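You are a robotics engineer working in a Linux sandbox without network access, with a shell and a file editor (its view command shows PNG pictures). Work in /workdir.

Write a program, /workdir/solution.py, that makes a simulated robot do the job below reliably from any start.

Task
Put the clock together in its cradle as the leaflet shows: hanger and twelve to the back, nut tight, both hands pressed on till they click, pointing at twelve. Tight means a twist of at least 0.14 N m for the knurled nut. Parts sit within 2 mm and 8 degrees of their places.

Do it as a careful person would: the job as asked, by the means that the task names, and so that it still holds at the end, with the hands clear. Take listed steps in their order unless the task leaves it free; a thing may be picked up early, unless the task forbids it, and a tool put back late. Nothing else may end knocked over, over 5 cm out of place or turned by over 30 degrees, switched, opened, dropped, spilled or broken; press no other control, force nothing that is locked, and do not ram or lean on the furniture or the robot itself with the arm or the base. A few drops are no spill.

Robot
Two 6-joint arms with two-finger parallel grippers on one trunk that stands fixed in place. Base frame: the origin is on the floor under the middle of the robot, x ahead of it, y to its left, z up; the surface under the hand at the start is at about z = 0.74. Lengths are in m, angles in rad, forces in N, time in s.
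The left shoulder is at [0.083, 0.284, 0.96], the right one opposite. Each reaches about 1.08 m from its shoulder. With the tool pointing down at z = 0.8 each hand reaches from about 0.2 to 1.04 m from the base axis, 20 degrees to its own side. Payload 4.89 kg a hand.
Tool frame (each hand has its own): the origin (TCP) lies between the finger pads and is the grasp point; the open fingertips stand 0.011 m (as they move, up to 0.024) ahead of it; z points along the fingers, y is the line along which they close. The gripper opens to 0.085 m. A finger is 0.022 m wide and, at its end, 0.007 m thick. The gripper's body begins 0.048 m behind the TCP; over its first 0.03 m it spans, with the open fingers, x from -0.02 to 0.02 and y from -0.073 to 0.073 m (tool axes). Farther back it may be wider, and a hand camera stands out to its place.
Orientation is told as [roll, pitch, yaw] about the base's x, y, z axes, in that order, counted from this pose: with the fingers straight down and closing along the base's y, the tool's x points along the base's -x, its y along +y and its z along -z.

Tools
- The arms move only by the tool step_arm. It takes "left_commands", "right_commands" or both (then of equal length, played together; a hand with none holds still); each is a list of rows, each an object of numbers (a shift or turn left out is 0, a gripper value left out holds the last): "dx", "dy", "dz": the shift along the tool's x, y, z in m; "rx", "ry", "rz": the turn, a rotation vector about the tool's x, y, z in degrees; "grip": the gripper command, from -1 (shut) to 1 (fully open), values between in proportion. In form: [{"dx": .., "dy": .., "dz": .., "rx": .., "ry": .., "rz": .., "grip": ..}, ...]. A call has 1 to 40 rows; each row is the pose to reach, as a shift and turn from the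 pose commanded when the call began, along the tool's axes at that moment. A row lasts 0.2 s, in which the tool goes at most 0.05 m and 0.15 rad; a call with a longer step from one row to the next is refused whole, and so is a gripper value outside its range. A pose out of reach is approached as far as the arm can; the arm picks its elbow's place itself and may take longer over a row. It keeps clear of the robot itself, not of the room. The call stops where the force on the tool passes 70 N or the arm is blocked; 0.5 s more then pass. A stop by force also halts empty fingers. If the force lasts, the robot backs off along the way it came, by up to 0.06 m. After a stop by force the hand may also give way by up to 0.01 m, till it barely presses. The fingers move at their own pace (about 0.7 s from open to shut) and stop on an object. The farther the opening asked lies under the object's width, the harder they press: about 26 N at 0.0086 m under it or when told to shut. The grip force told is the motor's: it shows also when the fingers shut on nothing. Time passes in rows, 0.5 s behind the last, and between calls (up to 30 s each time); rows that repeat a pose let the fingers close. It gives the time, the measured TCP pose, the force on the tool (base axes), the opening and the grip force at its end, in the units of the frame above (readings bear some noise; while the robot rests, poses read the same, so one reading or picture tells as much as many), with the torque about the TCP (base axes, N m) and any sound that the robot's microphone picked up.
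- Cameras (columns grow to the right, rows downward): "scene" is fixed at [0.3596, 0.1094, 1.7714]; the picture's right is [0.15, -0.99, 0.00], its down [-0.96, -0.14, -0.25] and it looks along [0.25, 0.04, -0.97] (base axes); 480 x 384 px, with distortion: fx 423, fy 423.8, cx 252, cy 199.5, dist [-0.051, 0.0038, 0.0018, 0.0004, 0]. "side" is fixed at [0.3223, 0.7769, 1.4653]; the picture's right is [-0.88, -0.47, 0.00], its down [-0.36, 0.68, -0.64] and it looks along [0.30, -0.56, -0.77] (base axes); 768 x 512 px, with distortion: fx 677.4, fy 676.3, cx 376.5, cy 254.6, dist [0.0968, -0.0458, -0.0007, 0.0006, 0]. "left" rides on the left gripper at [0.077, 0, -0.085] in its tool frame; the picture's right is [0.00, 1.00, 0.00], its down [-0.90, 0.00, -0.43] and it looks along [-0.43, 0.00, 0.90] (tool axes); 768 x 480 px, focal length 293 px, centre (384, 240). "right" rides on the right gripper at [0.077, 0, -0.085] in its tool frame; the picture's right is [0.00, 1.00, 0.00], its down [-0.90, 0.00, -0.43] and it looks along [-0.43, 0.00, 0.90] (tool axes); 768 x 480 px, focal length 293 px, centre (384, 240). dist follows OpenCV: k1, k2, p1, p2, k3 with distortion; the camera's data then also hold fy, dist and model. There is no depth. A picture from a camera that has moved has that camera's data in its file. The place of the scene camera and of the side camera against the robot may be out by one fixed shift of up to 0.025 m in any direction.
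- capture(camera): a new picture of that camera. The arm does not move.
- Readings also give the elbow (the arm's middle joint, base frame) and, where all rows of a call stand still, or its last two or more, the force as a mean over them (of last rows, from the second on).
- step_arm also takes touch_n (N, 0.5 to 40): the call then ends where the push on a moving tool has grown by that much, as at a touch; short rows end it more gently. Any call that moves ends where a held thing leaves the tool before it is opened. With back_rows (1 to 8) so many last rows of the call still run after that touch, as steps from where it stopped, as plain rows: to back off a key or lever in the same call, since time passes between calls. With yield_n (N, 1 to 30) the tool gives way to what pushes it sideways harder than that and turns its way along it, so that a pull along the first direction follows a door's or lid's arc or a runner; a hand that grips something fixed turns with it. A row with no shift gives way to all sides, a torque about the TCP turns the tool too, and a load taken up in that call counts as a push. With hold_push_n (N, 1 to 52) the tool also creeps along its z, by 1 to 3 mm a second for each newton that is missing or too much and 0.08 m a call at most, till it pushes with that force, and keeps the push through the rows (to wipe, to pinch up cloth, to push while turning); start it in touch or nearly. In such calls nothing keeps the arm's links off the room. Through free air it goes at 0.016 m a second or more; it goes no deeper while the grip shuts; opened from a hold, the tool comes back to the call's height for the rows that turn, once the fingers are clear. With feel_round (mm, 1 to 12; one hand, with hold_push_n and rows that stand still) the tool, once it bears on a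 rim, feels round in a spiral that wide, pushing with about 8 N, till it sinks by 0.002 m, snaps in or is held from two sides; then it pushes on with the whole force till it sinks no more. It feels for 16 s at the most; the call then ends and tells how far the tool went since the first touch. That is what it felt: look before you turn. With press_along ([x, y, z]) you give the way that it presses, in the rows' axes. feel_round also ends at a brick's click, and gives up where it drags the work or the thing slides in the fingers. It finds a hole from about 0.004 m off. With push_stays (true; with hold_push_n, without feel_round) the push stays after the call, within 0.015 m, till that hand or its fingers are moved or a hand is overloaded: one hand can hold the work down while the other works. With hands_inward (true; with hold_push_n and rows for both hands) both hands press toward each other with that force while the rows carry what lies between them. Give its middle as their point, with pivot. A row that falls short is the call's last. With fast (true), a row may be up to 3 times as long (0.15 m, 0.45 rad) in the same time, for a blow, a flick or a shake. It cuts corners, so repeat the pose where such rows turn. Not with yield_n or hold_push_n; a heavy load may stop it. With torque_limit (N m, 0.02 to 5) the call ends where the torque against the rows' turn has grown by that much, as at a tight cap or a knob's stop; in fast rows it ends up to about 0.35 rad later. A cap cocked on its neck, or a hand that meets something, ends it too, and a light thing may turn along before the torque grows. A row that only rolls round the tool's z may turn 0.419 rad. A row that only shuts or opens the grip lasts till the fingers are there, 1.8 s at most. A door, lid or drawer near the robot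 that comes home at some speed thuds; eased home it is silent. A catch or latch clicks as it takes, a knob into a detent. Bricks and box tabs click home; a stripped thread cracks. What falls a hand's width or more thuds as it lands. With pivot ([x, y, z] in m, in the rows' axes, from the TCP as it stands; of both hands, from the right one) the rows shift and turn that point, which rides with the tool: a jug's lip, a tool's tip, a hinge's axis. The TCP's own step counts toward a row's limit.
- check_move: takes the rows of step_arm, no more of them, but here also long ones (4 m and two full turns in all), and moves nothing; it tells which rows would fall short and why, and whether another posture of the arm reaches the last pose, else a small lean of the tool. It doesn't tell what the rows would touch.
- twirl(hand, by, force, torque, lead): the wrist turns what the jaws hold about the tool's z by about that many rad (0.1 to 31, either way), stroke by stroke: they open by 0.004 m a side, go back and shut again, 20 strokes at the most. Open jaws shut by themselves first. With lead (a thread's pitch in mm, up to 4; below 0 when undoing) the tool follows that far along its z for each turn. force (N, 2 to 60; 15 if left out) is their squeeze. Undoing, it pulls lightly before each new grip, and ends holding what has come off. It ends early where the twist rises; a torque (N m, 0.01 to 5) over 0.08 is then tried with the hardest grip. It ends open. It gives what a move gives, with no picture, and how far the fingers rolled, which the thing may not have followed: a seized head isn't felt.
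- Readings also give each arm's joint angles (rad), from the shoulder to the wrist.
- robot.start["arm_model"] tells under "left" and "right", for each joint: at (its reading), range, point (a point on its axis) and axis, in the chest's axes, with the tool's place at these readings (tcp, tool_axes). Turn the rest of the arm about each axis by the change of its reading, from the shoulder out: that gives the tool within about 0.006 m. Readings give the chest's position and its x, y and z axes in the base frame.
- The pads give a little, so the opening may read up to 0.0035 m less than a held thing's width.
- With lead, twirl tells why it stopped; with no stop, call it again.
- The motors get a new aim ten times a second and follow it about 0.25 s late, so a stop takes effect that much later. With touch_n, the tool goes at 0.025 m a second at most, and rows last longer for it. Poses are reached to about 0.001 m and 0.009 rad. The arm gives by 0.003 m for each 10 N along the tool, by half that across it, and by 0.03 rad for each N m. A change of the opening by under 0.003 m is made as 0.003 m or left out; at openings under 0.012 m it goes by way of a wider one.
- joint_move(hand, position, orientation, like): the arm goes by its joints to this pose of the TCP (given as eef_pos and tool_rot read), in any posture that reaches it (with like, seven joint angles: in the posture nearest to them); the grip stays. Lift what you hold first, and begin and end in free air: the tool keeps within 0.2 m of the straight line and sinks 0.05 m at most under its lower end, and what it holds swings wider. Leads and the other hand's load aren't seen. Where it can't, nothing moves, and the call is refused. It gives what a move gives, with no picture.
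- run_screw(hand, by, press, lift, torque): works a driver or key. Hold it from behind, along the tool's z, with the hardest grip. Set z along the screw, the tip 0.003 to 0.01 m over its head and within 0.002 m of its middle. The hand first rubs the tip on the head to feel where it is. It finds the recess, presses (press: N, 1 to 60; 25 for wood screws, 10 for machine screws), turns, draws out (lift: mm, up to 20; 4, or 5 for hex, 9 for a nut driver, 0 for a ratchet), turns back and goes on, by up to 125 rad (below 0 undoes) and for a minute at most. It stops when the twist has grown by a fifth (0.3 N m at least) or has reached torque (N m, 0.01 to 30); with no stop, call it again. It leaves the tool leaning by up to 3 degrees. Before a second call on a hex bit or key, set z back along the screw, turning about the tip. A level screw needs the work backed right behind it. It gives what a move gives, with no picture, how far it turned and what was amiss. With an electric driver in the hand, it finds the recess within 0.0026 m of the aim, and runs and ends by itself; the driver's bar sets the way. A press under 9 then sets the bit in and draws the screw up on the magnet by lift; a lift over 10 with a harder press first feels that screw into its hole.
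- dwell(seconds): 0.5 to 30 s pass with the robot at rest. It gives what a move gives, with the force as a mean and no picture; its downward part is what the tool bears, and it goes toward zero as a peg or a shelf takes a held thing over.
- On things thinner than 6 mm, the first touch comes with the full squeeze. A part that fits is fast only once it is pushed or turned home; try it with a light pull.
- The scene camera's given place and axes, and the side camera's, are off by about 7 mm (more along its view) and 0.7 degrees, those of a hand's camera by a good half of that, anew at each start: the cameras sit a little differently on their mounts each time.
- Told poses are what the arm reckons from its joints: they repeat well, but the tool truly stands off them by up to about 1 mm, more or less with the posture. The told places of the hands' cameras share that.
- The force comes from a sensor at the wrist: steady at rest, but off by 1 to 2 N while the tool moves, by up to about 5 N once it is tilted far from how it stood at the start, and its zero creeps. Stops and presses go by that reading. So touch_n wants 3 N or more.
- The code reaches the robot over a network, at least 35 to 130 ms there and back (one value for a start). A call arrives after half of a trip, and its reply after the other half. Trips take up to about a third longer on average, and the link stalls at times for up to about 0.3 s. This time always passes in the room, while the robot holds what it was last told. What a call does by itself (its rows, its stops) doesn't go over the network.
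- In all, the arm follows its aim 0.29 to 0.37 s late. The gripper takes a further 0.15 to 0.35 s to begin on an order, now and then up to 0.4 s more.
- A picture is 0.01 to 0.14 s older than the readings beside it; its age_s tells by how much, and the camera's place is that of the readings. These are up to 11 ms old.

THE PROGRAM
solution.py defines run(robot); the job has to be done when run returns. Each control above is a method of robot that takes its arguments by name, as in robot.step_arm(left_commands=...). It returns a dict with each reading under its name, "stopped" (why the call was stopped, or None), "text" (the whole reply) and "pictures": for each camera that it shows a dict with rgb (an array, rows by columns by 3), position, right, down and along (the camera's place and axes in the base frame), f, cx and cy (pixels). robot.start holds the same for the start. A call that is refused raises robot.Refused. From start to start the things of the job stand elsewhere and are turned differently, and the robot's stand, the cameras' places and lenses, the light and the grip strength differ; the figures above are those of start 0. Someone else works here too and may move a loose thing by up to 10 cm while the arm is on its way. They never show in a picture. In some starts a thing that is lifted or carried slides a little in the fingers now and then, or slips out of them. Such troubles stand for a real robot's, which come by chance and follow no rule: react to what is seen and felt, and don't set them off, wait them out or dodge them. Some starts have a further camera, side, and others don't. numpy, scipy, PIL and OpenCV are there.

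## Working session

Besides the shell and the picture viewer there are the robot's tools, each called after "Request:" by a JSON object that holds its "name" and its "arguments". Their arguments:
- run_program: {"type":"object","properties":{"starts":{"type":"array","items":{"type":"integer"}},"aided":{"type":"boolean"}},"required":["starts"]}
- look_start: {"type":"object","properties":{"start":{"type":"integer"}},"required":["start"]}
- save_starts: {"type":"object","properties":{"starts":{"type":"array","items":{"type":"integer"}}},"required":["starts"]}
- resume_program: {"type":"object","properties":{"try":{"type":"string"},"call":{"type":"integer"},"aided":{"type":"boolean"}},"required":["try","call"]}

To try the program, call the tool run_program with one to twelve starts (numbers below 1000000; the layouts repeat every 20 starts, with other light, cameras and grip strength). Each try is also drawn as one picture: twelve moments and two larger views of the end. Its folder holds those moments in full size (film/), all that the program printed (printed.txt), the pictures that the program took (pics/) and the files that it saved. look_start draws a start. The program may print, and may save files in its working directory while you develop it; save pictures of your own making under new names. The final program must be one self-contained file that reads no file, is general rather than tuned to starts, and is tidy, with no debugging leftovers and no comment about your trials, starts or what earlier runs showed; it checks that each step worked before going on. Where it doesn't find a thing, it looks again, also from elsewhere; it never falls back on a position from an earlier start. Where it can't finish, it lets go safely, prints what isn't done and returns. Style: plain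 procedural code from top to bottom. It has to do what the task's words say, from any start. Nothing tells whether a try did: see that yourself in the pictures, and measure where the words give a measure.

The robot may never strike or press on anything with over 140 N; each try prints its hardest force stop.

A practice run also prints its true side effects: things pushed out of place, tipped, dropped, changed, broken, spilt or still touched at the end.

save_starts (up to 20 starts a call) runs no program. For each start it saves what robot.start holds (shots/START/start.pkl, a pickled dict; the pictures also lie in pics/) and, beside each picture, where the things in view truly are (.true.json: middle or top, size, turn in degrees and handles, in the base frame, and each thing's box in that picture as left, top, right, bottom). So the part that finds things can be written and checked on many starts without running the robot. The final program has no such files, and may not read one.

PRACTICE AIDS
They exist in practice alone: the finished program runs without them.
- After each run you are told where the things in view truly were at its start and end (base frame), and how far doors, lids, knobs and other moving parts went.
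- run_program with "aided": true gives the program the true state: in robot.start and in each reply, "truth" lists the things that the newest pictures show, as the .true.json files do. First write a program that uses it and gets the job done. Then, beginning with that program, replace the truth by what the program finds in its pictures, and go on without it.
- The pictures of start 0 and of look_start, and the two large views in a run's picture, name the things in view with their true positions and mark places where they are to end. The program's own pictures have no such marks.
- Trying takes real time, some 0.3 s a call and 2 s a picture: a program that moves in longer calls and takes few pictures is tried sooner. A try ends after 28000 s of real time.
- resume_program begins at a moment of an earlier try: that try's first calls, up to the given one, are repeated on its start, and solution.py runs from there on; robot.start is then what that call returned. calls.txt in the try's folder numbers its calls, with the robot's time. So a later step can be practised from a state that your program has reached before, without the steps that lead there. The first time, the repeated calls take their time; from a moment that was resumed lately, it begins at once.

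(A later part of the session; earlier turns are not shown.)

```bash
cd /workdir; for r in 011 012 013 014 015 016 017; do echo == $r; cut -c1-330 runs/${r}_start1/trace.txt | sed 's/[a-z]* joints allow a turn about the tool.s z of: \[[^]]*\]//' | tail -28; done | cut -c1-260 | head -150
```

```text
== 011
116 step_arm r t192.1 p[ 580.2  -99.8 1160.6] r[ 90.18  -0.11 -55.81] F[-0.9 -3.8  4. ] M[-0.29  0.48  0.45] w23.7 g0  | 
117 step_arm r t196.2 p[427.1 200.5 818.7] r[ 89.9    0.11 -35.47] F[-0.1 -3.5  5.4] M[-0.6   0.42  0.36] w23.7 g0  | 
118 step_arm r t198.9 p[452.7 236.7 818.6] r[ 90.01   0.11 -35.01] F[-0.3 -3.8  4.6] M[-0.5   0.35  0.37] w23.7 g0 {'touch_n': 4.0} | 
119 step_arm r t200.4 p[452.8 236.7 818.5] r[ 90.01   0.11 -35.01] F[ 0.1 -3.9  4.8] M[-0.54  0.37  0.4 ] w6.0 g20  | 
120 step_arm r t202.5 p[452.8 237.1 863.8] r[ 89.78   0.29 -35.01] F[ 0.3 -3.4  3. ] M[-0.49  0.42  0.39] w6.0 g20  | 
121 step_arm r t205.4 p[556.9 104.9 863. ] r[ 90.18   0.29 -39.19] F[-0.3 -3.7  3.2] M[-0.49  0.48  0.39] w6.0 g20  | 
123 step_arm r t206.8 p[557.  104.9 855.4] r[ 90.18  -0.06 -38.73] F[-0.2 -3.6  3.1] M[-0.47  0.47  0.39] w6.0 g19  | 
125 step_arm r t208.3 p[557.  105.  855.4] r[ 90.18  -0.06 -38.73] F[-0.2 -3.4  3.2] M[-0.49  0.47  0.36] w6.0 g20  | 
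127 step_arm r t209.7 p[556.3 105.1 840.7] r[ 90.18  -0.06 -38.73] F[ 0.  -3.5  3.7] M[-0.54  0.52  0.4 ] w6.0 g20  | 
129 step_arm r t211.2 p[556.5 104.9 840.2] r[ 90.18  -0.52 -38.73] F[-0.1 -3.4  4.1] M[-0.59  0.56  0.4 ] w6.0 g20  | 
131 step_arm r t213.3 p[556.5 105.  821.6] r[ 90.58  -0.8  -38.67] F[ 0.2 -3.6  5.5] M[-0.52  0.4   0.44] w6.0 g20 {'touch_n': 3} |  stopped in row 6 (right hand): the force on the tool changed by as much as was asked; the commanded pose now lies on the row's 
133 step_arm r t214.8 p[556.5 105.  821.6] r[ 90.64  -0.69 -38.67] F[ 0.  -3.8  5.2] M[-0.56  0.44  0.44] w20.0 g0  | 
135 step_arm r t216.8 p[528.8  70.1 822. ] r[ 90.64  -0.69 -38.67] F[-0.1 -3.3  4.5] M[-0.47  0.39  0.37] w20.0 g0  | 
136 step_arm l t221.5 p[ 400.3  660.5 1060.1] r[-0.4  -0.23 -0.11] F[ 0.1 -0.5 -0.1] M[ 0.08 -0.01  0.01] w85.3 g0  | 
137 step_arm l t222.8 p[ 400.7  660.1 1060.2] r[-0.23  0.   -0.11] F[ 0.2 -0.1 -0.4] M[0.02 0.   0.01] w85.3 g0  | 
138 step_arm r t226.3 p[ 580.   -99.6 1159.9] r[ 90.07   0.29 -55.41] F[-0.8 -3.5  4.1] M[-0.31  0.47  0.4 ] w20.0 g0  | 
139 joint_move r t230.2 p[ 580.3 -100.  1160.1] r[0.   0.11 0.23] F[-0.3  0.8  0.4] M[-0.13 -0.04  0.  ] w20.0 g0 {'position': [0.58, -0.1, 1.16], 'orientation': [0.0, 0.0, 0.0], 'like': [0.13, 0.09, 0.0, 1.71, 1.8, 1.57, 0.13]} | 
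140 step_arm r t231.5 p[ 580.3 -100.1 1160. ] r[-0.06  0.11  0.23] F[-0.2  0.9  0.4] M[-0.15 -0.03  0.  ] w34.8 g0  | 
141 step_arm r t234.8 p[ 482.9 -137.9  866.7] r[-0.29  0.11 57.12] F[0.3 0.2 0.9] M[-0.02  0.04  0.01] w34.8 g0  | 
143 step_arm r t239.0 p[ 483.3 -138.   866.8] r[ -0.11   0.11 -57.18] F[0.2 0.4 0.2] M[-0.06  0.04  0.01] w34.8 g0  | 
145 step_arm r t242.4 p[ 488.3 -140.   795.3] r[ 0.11  0.23 -0.23] F[0.6 0.1 0.8] M[-0.02  0.09  0.02] w34.8 g0  | 
147 step_arm r t244.4 p[ 488.1 -140.   777.6] r[-0.06 -0.29 -0.17] F[0.2 0.1 0.8] M[-0.01  0.04  0.02] w34.8 g0 {'touch_n': 4.0} | 
149 step_arm r t245.7 p[ 488.1 -140.   777.7] r[-0.06 -0.29 -0.17] F[0.4 0.1 1.1] M[-0.02  0.06  0.02] w20.8 g20  | 
150 step_arm r t247.4 p[ 488.  -139.8  796.9] r[-0.06 -0.29 -0.17] F[0.  0.1 0.1] M[-0.02  0.    0.01] w20.8 g20  | 
152 step_arm r t251.2 p[636.2 120.1 883.1] r[-0.06 -0.29 -0.11] F[ 0.2 -0.1  0.1] M[0.   0.02 0.01] w20.8 g20  | 
154 step_arm r t253.7 p[636.3 120.  857.5] r[-0.06 -0.29 -0.17] F[0.6 0.5 0.4] M[-0.08  0.08  0.01] w20.8 g20 {'touch_n': 4.0} |  stopped in row 9 (right hand): the force on the tool changed by as much as was asked; the commanded pose now lies on the row's lin
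156 step_arm r t255.1 p[636.2 120.  857.7] r[ 0.11  0.17 -0.23] F[0.  0.3 0. ] M[-0.05  0.01  0.  ] w30.7 g0  | 
157 step_arm r t256.6 p[636.2 119.9 907.8] r[ 0.11  0.17 -0.23] F[0.3 0.4 0.1] M[-0.07  0.04  0.01] w30.7 g0  | 
== 012
159 step_arm r t258.9 p[636.  119.9 899.7] r[ 0.11  0.   -0.11] F[0.1 0.5 0.2] M[-0.07  0.02  0.01] w34.8 g0  | 
160 step_arm r t263.0 p[ 425.3 -277.2  853.1] r[  0.    0.  -57.3] F[0.1 0.5 0.4] M[-0.08  0.02  0.01] w35.1 g0  | 
== 013
159 step_arm r t258.6 p[636.1 120.  899.7] r[ 0.11  0.   -0.23] F[0.2 0.4 0.3] M[-0.06  0.04  0.01] w34.8 g0  | 
160 step_arm r t262.7 p[ 425.9 -277.7  861.2] r[  0.    -0.11 -57.18] F[0.1 0.4 0.4] M[-0.06  0.01  0.02] w34.8 g0  | 
162 step_arm r t266.9 p[ 425.5 -277.3  861.4] r[ 0.11 -0.23 57.3 ] F[0.2 0.5 0. ] M[-0.08  0.03  0.01] w35.1 g0  | 
164 step_arm r t270.3 p[ 425.5 -277.2  786.5] r[-0.11  0.11  0.  ] F[0.  0.6 0. ] M[-0.09  0.    0.01] w35.1 g0  | 
166 step_arm r t272.5 p[ 425.9 -277.3  765.5] r[-0.11  0.23  0.  ] F[0.3 0.6 0.8] M[-0.08  0.03  0.01] w34.8 g0 {'touch_n': 4.0} | 
168 step_arm r t274.1 p[ 425.9 -277.3  765.5] r[-0.11  0.23  0.  ] F[0.3 0.7 0.9] M[-0.1   0.04  0.02] w20.3 g20  | 
169 step_arm r t275.8 p[ 425.9 -277.3  785.8] r[-0.11  0.23  0.  ] F[-0.3  0.4  0. ] M[-0.05 -0.04  0.  ] w20.3 g20  | 
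171 step_arm r t280.3 p[635.3 119.9 886.2] r[0.   0.23 0.  ] F[-0.3  0.6  0.3] M[-0.08 -0.03  0.01] w20.3 g20  | 
173 step_arm r t283.1 p[635.5 119.7 885.5] r[-0.23 -0.11 57.18] F[0.4 0.5 0.1] M[-0.06  0.05  0.01] w20.3 g20  | 
175 step_arm r t287.3 p[635.7 119.6 885.9] r[  0.23  -0.11 -57.3 ] F[0.  0.3 0.3] M[-0.04 -0.01  0.01] w20.3 g20  | 
177 step_arm r t290.0 p[635.8 119.6 885.4] r[-0.11  0.   -0.06] F[-0.4  0.6  0.3] M[-0.09 -0.04  0.01] w20.3 g20  | 
179 step_arm r t292.6 p[635.1 120.2 858.5] r[-0.11 -0.11 -0.06] F[-0.3  0.8  1.5] M[-0.1  -0.05  0.01] w20.3 g20 {'touch_n': 4.0} |  stopped in row 9 (right hand): the force on the tool changed by as much as was asked; the commanded pose now lies on the row's 
181 twirl r t322.7 p[635.3 120.  858. ] r[0.11 0.   0.8 ] F[0.4 0.9 0.7] M[-0.13  0.05  0.01] w31.7 g0 {'by': 6.28, 'force': 15, 'torque': 0.2, 'lead': 1.0} | fingers rolled: 6.283 strokes: 4
183 twirl r t352.7 p[635.1 120.3 858. ] r[0.4 0.4 0.8] F[-0.1  0.7  0.3] M[-0.11 -0.02  0.01] w31.7 g0 {'by': 6.28, 'force': 15, 'torque': 0.2, 'lead': 1.0} | fingers rolled: 6.283 strokes: 4
185 twirl r t382.7 p[635.4 120.1 857.7] r[0.97 0.57 0.92] F[0.4 0.5 0.5] M[-0.07  0.05  0.01] w31.7 g0 {'by': 6.28, 'force': 15, 'torque': 0.2, 'lead': 1.0} | fingers rolled: 6.283 strokes: 4
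187 twirl r t412.4 p[635.1 119.8 858. ] r[1.2  0.69 1.09] F[-0.1  0.4  0.2] M[-0.07 -0.03  0.01] w31.7 g0 {'by': 6.28, 'force': 15, 'torque': 0.2, 'lead': 1.0} | fingers rolled: 6.283 strokes: 4
== 014
181 twirl r t322.8 p[634.5 120.1 858.1] r[ 0.23 -0.29  0.29] F[0.4 0.3 0.2] M[-0.03  0.05  0.  ] w31.7 g0 {'by': 6.28, 'force': 15, 'torque': 0.2, 'lead': 1.0} | fingers rolled: 6.283 strokes: 4
182 step_arm r t324.3 p[635.  120.5 852.7] r[0.   0.4  0.29] F[0.1 0.5 0.6] M[-0.09  0.01  0.01] w31.7 g0  | 
184 twirl r t353.5 p[635.1 120.2 851.3] r[0.11 0.69 0.11] F[0.1 0.6 0.3] M[-0.08  0.01  0.01] w31.7 g0 {'by': 6.28, 'force': 15, 'torque': 0.2, 'lead': 1.0} | fingers rolled: 6.283 strokes: 4
185 step_arm r t355.0 p[635.  120.3 853.4] r[-0.11  0.29  0.11] F[0.  0.6 0.3] M[-0.09  0.    0.  ] w31.7 g0  | 
187 twirl r t385.1 p[634.9 120.3 852.6] r[0.   0.52 0.11] F[-0.3  0.   0.3] M[-0.01 -0.05  0.02] w31.7 g0 {'by': 6.28, 'force': 15, 'torque': 0.2, 'lead': 1.0} | fingers rolled: 6.283 strokes: 4
188 step_arm r t386.6 p[636.1 120.3 853.4] r[-0.29  0.11  0.11] F[0.2 0.2 0.5] M[-0.04  0.01  0.01] w31.7 g0  | 
190 twirl r t416.2 p[635.3 120.4 852.6] r[-0.52 -0.17  0.4 ] F[-0.3  0.3  0. ] M[-0.05 -0.05  0.01] w31.7 g0 {'by': 6.28, 'force': 15, 'torque': 0.2, 'lead': 1.0} | fingers rolled: 6.283 strokes: 4
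191 step_arm r t417.7 p[635.2 120.3 852.6] r[-0.52 -0.17 -0.11] F[-0.1  0.1  0.5] M[-0.02 -0.01  0.01] w31.7 g0  | 
193 twirl r t447.3 p[634.5 120.2 852. ] r[0.11 0.4  0.29] F[-0.1  0.3  0.1] M[-0.05 -0.03  0.  ] w31.7 g0 {'by': 6.28, 'force': 15, 'torque': 0.2, 'lead': 1.0} | fingers rolled: 6.283 strokes: 4
194 step_arm r t448.8 p[635.1 120.5 853.3] r[-0.17 -0.11 -0.23] F[0.3 0.7 0.4] M[-0.11  0.03  0.01] w31.7 g0  | 
196 twirl r t478.3 p[634.8 120.1 852.6] r[-0.4  -0.23  0.4 ] F[0.  0.3 0.2] M[-0.03 -0.02  0.01] w31.7 g0 {'by': 6.28, 'force': 15, 'torque': 0.2, 'lead': 1.0} | fingers rolled: 6.283 strokes: 4
197 step_arm r t479.8 p[636.1 120.7 852.6] r[-0.4  -0.17 -0.11] F[-0.1  0.5  0.1] M[-0.06 -0.02  0.  ] w31.7 g0  | 
199 twirl r t494.6 p[635.8 119.6 852.7] r[  0.    -0.34 -49.22] F[ 0.3  0.8 -0.1] M[-0.1   0.04  0.01] w31.7 g0 {'by': 6.28, 'force': 15, 'torque': 0.2, 'lead': 1.0} | fingers rolled: 0.593 strokes: 2 stopped: the twist at the wrist rose to the torque asked fo
200 step_arm r t497.3 p[635.4 120.3 853.2] r[ 0.11 -0.11  0.4 ] F[-0.1  0.5 -0.6] M[-0.07 -0.02  0.01] w31.7 g0  | 
202 step_arm r t498.9 p[635.3 120.3 902.6] r[ 0.11 -0.11  0.4 ] F[0.5 0.5 0. ] M[-0.06  0.06  0.  ] w31.7 g0  | 
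203 step_arm r t501.6 p[635.1 120.6 935.5] r[ 0.    0.29 57.3 ] F[ 0.   1.  -0.5] M[-0.13  0.    0.  ] w31.7 g0  | 
205 step_arm r t505.8 p[635.1 120.4 935.6] r[  0.     0.   -57.18] F[0.2 0.2 0.1] M[-0.03  0.04  0.01] w31.7 g0  | 
== 015
207 step_arm r t507.4 p[635.2 120.3 935.6] r[  0.     0.   -57.18] F[0.2 0.3 0.1] M[-0.04  0.03  0.01] w28.9 g0  | 
208 step_arm r t510.5 p[ 574.9 -115.1  867. ] r[  0.     0.   -57.18] F[0.  0.7 0.4] M[-0.1   0.    0.01] w28.9 g0  | 
210 step_arm r t514.6 p[ 575.3 -114.5  867.4] r[ 0.11  0.   57.12] F[0.4 0.6 0.4] M[-0.07  0.06  0.01] w28.9 g0  | 
212 step_arm r t518.2 p[ 580.  -117.3  799.5] r[ 0.11  0.   -4.58] F[-0.2  0.9  0.3] M[-0.12 -0.02  0.02] w28.9 g0  | 
214 step_arm r t520.3 p[ 580.3 -117.3  780.2] r[ 0.11  0.   -4.58] F[0.2 0.3 0.3] M[-0.06  0.02  0.01] w28.9 g0 {'touch_n': 4.0} | 
216 step_arm r t521.8 p[ 580.3 -117.3  780.3] r[ 0.11  0.   -4.58] F[0.1 0.6 0.4] M[-0.08  0.    0.01] w14.3 g19  | 
217 step_arm r t523.5 p[ 580.1 -117.5  800.1] r[ 0.11  0.   -4.58] F[ 0.4  0.6 -0.3] M[-0.08  0.06  0.01] w14.3 g20  | 
219 step_arm r t527.1 p[636.4 120.2 895.7] r[ 0.11 -0.06 -2.01] F[0.  0.2 0.5] M[-0.02  0.01  0.02] w14.3 g20  | 
220 step_arm r t529.8 p[636.4 120.2 895.7] r[ 0.11 -0.11 55.63] F[-0.2  0.4  0.3] M[-0.06 -0.03  0.02] w14.3 g20  | 
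222 step_arm r t534.0 p[636.5 120.1 895.2] r[  0.    -0.11 -58.79] F[ 0.  -0.1  0.2] M[0.02 0.   0.01] w14.3 g20  | 
224 step_arm r t536.7 p[635.4 120.7 895.4] r[ 0.   -0.11 -1.49] F[0.  0.6 0.4] M[-0.09  0.    0.  ] w14.3 g20  | 
227 step_arm r t538.2 p[635.3 120.8 876.5] r[ 0.   -0.11 -1.49] F[-0.1  0.2  0. ] M[-0.04 -0.02  0.01] w14.3 g20  | 
228 step_arm r t540.0 p[634.9 119.8 862.5] r[ 0.   -0.11 -1.49] F[0.1 0.9 0.9] M[-0.12  0.02  0.02] w14.3 g20 {'touch_n': 4.0} |  stopped in row 6 (right hand): the force on the tool changed by as much as was asked; the commanded pose now lies on the row's lin
230 step_arm r t541.8 p[635.1 119.9 862.4] r[ 0.11 -0.11 -1.49] F[-0.3  0.2  4.4] M[-0.09  0.03  0.02] w14.3 g20 {'hold_push_n': 5} | 
232 step_arm r t543.5 p[635.6 120.  862.2] r[ 0.11 -0.23 -1.49] F[-0.7  0.1  9.4] M[-0.11  0.04  0.02] w14.3 g20 {'hold_push_n': 10} | 
234 step_arm r t545.3 p[635.4 120.  861.2] r[ 0.23 -0.29 -1.49] F[-0.9  0.9 13. ] M[-0.14  0.1   0.02] w14.3 g20 {'hold_push_n': 15} |  heard: snap
236 step_arm r t547.1 p[635.8 120.2 858.7] r[ 0.17 -0.52 -1.49] F[-0.4 -0.9 17.8] M[-0.15  0.05  0.02] w14.3 g20 {'hold_push_n': 20} | 
238 step_arm r t548.9 p[635.8 120.2 858.8] r[ 0.17 -0.52 -1.49] F[0.1 0.8 0.6] M[-0.11  0.    0.01] w23.7 g0  | 
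239 step_arm r t550.2 p[635.3 119.4 879.2] r[ 0.   -0.11 -1.49] F[0.  0.4 0. ] M[-0.07  0.    0.  ] w23.7 g0  | 
== 016
227 step_arm r t541.7 p[635.5 120.  861. ] r[ 0.11 -0.29 -1.49] F[-1.9 -1.  13.5] M[-0.08  0.08  0.02] w14.3 g20 {'hold_push_n': 15} |  heard: snap
228 dwell r t543.2 p[635.7 120.1 861. ] r[ 0.17 -0.29 -1.49] F[-1.3 -0.8 13. ] M[-0.06  0.1   0.02] w14.3 g20 {'seconds': 1} | 
229 step_arm r t544.5 p[635.8 120.2 861. ] r[ 0.17 -0.29 -1.49] F[-1.3 -0.7 13.3] M[-0.07  0.06  0.02] w14.3 g19  | 
230 step_arm r t546.2 p[635.8 120.1 861.1] r[ 0.17 -0.29 -1.49] F[0.4 0.4 0.3] M[-0.05  0.05  0.02] w24.4 g0  | 
231 dwell r t547.8 p[635.8 120.1 861.1] r[ 0.17 -0.29 -1.49] F[0.4 0.4 0.2] M[-0.05  0.06  0.02] w24.4 g0 {'seconds': 1} | 
232 step_arm r t549.1 p[635.  119.3 883.9] r[ 0.17 -0.29 -1.49] F[ 0.4  0.5 -0.3] M[-0.08  0.05  0.  ] w24.4 g0  | 
233 dwell r t550.6 p[635.  119.3 883.8] r[ 0.17 -0.29 -1.49] F[ 0.4  0.6 -0.6] M[-0.08  0.05  0.  ] w24.4 g0 {'seconds': 1} | 
== 017
253 step_arm r t590.9 p[636.8 120.3 881.6] r[ 0.    0.11 -1.72] F[-0.2  0.7  0.1] M[-0.11 -0.03  0.01] w14.3 g20  | 
254 step_arm r t592.4 p[635.7 121.7 876.8] r[ 0.    0.11 -1.72] F[ 0.1  1.  -0.1] M[-0.14  0.03  0.02] w14.3 g20  | 
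255 step_arm r t593.7 p[635.9 121.7 872.1] r[ 0.    0.11 -1.72] F[-0.1 -0.1  0.7] M[-0.1   0.03  0.02] w14.3 g20 {'touch_n': 4.0} | stopped in row 4 (right hand): the force on the tool changed by as much as was asked; the commanded pose now lies on the row's l
256 step_arm r t595.0 p[635.7 121.4 881.7] r[ 0.    0.11 -1.72] F[0.4 0.4 0.1] M[-0.06  0.06  0.01] w14.3 g20  | 
257 step_arm r t596.5 p[633.9 120.2 876.3] r[ 0.    0.11 -1.72] F[0.2 0.5 0.3] M[-0.07  0.02  0.01] w14.3 g20  | 
258 step_arm r t597.7 p[633.8 120.4 872.5] r[ 0.    0.11 -1.72] F[-0.5  0.4  1.6] M[-0.1   0.    0.02] w14.3 g20 {'touch_n': 4.0} | stopped in row 3 (right hand): the force on the tool changed by as much as was asked; the commanded pose now lies on the row's l
259 step_arm r t599.0 p[633.6 120.1 882.8] r[ 0.    0.11 -1.72] F[0.2 0.5 0. ] M[-0.09  0.04  0.01] w14.3 g20  | 
260 step_arm r t600.6 p[635.6 118.9 876.5] r[-0.23 -0.23 -1.32] F[0.2 0.5 0.3] M[-0.08  0.03  0.01] w14.3 g20  | 
261 step_arm r t601.9 p[635.6 119.4 871.3] r[-0.23 -0.11 -1.32] F[-0.3  1.2  0.9] M[-0.11 -0.03  0.02] w14.3 g20 {'touch_n': 4.0} | stopped in row 4 (right hand): the force on the tool changed by as much as was asked; the commanded pose now lies on the row's l
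262 step_arm r t603.1 p[635.6 119.2 882. ] r[-0.23 -0.23 -1.32] F[ 0.1  1.  -0.3] M[-0.14  0.01  0.01] w14.3 g20  | 
263 step_arm r t604.6 p[636.2 120.6 876.9] r[-0.23 -0.23 -1.32] F[0.1 0.9 0.4] M[-0.13  0.02  0.02] w14.3 g20  | 
264 step_arm r t606.0 p[636.3 120.5 871.1] r[ 0.11  0.29 -1.78] F[ 0.2  0.8 -0.1] M[-0.11  0.02  0.  ] w14.3 g20 {'touch_n': 4.0} | stopped in row 4 (right hand): the force on the tool changed by as much as was asked; the commanded pose now lies on the row's l
265 step_arm r t607.3 p[636.2 120.4 881.1] r[ 0.11  0.29 -1.78] F[ 0.1  0.4 -0.5] M[-0.06  0.    0.01] w14.3 g20  | 
266 step_arm r t608.8 p[635.6 121.4 876.5] r[-0.17 -0.23 -1.32] F[0.1 0.9 0.4] M[-0.15  0.02  0.02] w14.3 g20  | 
267 step_arm r t610.1 p[635.8 121.3 871.5] r[-0.11 -0.23 -1.32] F[-0.7  0.3  1.1] M[-0.11  0.05  0.01] w14.3 g20 {'touch_n': 4.0} | stopped in row 4 (right hand): the force on the tool changed by as much as was asked; the commanded pose now lies on the row's l
268 step_arm r t611.4 p[635.6 121.2 881.7] r[-0.17 -0.23 -1.32] F[ 0.1  0.7 -0.5] M[-0.11  0.02  0.  ] w14.3 g20  | 
269 step_arm r t612.9 p[634.2 120.4 876.4] r[-0.17 -0.23 -1.32] F[0.2 0.6 0.1] M[-0.1   0.02  0.01] w14.3 g20  | 
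270 step_arm r t614.4 p[634.9 120.4 871. ] r[ 0.    0.11 -1.72] F[ 0.5  1.  -0.3] M[-0.16  0.07  0.01] w14.3 g20 {'touch_n': 4.0} | stopped in row 4 (right hand): the force on the tool changed by as much as was asked; the commanded pose now lies on the row's l
271 step_arm r t615.6 p[634.6 120.4 880.9] r[ 0.    0.11 -1.72] F[0.5 0.9 0. ] M[-0.14  0.07  0.01] w14.3 g20  | 
272 step_arm r t617.1 p[636.2 119.7 876.8] r[ 0.    0.11 -1.72] F[ 0.2  0.8 -0.4] M[-0.13  0.03  0.02] w14.3 g20  | 
273 step_arm r t618.4 p[635.7 119.3 871.8] r[ 0.    0.11 -1.72] F[-0.2  1.1  0.6] M[-0.1   0.01  0.02] w14.3 g20 {'touch_n': 4.0} | stopped in row 4 (right hand): the force on the tool changed by as much as was asked; the commanded pose now lies on the row's l
274 step_arm r t619.7 p[635.6 119.1 882.4] r[ 0.    0.11 -1.72] F[-0.1  0.6  0.2] M[-0.08 -0.01  0.  ] w14.3 g20  | 
275 step_arm r t621.2 p[636.3 120.  876.9] r[ 0.    0.11 -1.72] F[0.  0.7 0.5] M[-0.11  0.    0.01] w14.3 g19  | 
276 step_arm r t622.6 p[635.9 120.2 870.8] r[ 0.    0.11 -1.72] F[0.3 0.5 0.1] M[-0.08  0.05  0.01] w14.3 g20 {'touch_n': 4.0} | stopped in row 4 (right hand): the force on the tool changed by as much as was asked; the commanded pose now lies on the row's line
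277 step_arm r t623.9 p[635.8 120.2 881.2] r[ 0.    0.11 -1.72] F[0.2 0.8 0.2] M[-0.13  0.03  0.01] w14.3 g20  | 
278 step_arm r t625.4 p[636.  120.1 876.3] r[ 0.    0.11 -1.72] F[0.4 1.1 0.5] M[-0.16  0.06  0.01] w14.3 g20  | 
279 step_arm r t627.0 p[635.6 120.3 868.2] r[ 0.    0.11 -1.72] F[0.3 0.7 0.7] M[-0.1   0.07  0.02] w14.3 g20 {'touch_n': 4.0} | stopped in row 4 (right hand): the force on the tool changed by as much as was asked; the commanded pose now lies on the row's line
280 step_arm r t628.3 p[635.7 120.4 877.8] r[ 0.    0.11 -1.72] F[-0.1  0.6 -0.2] M[-0.07 -0.02  0.  ] w14.3 g20  | 
```

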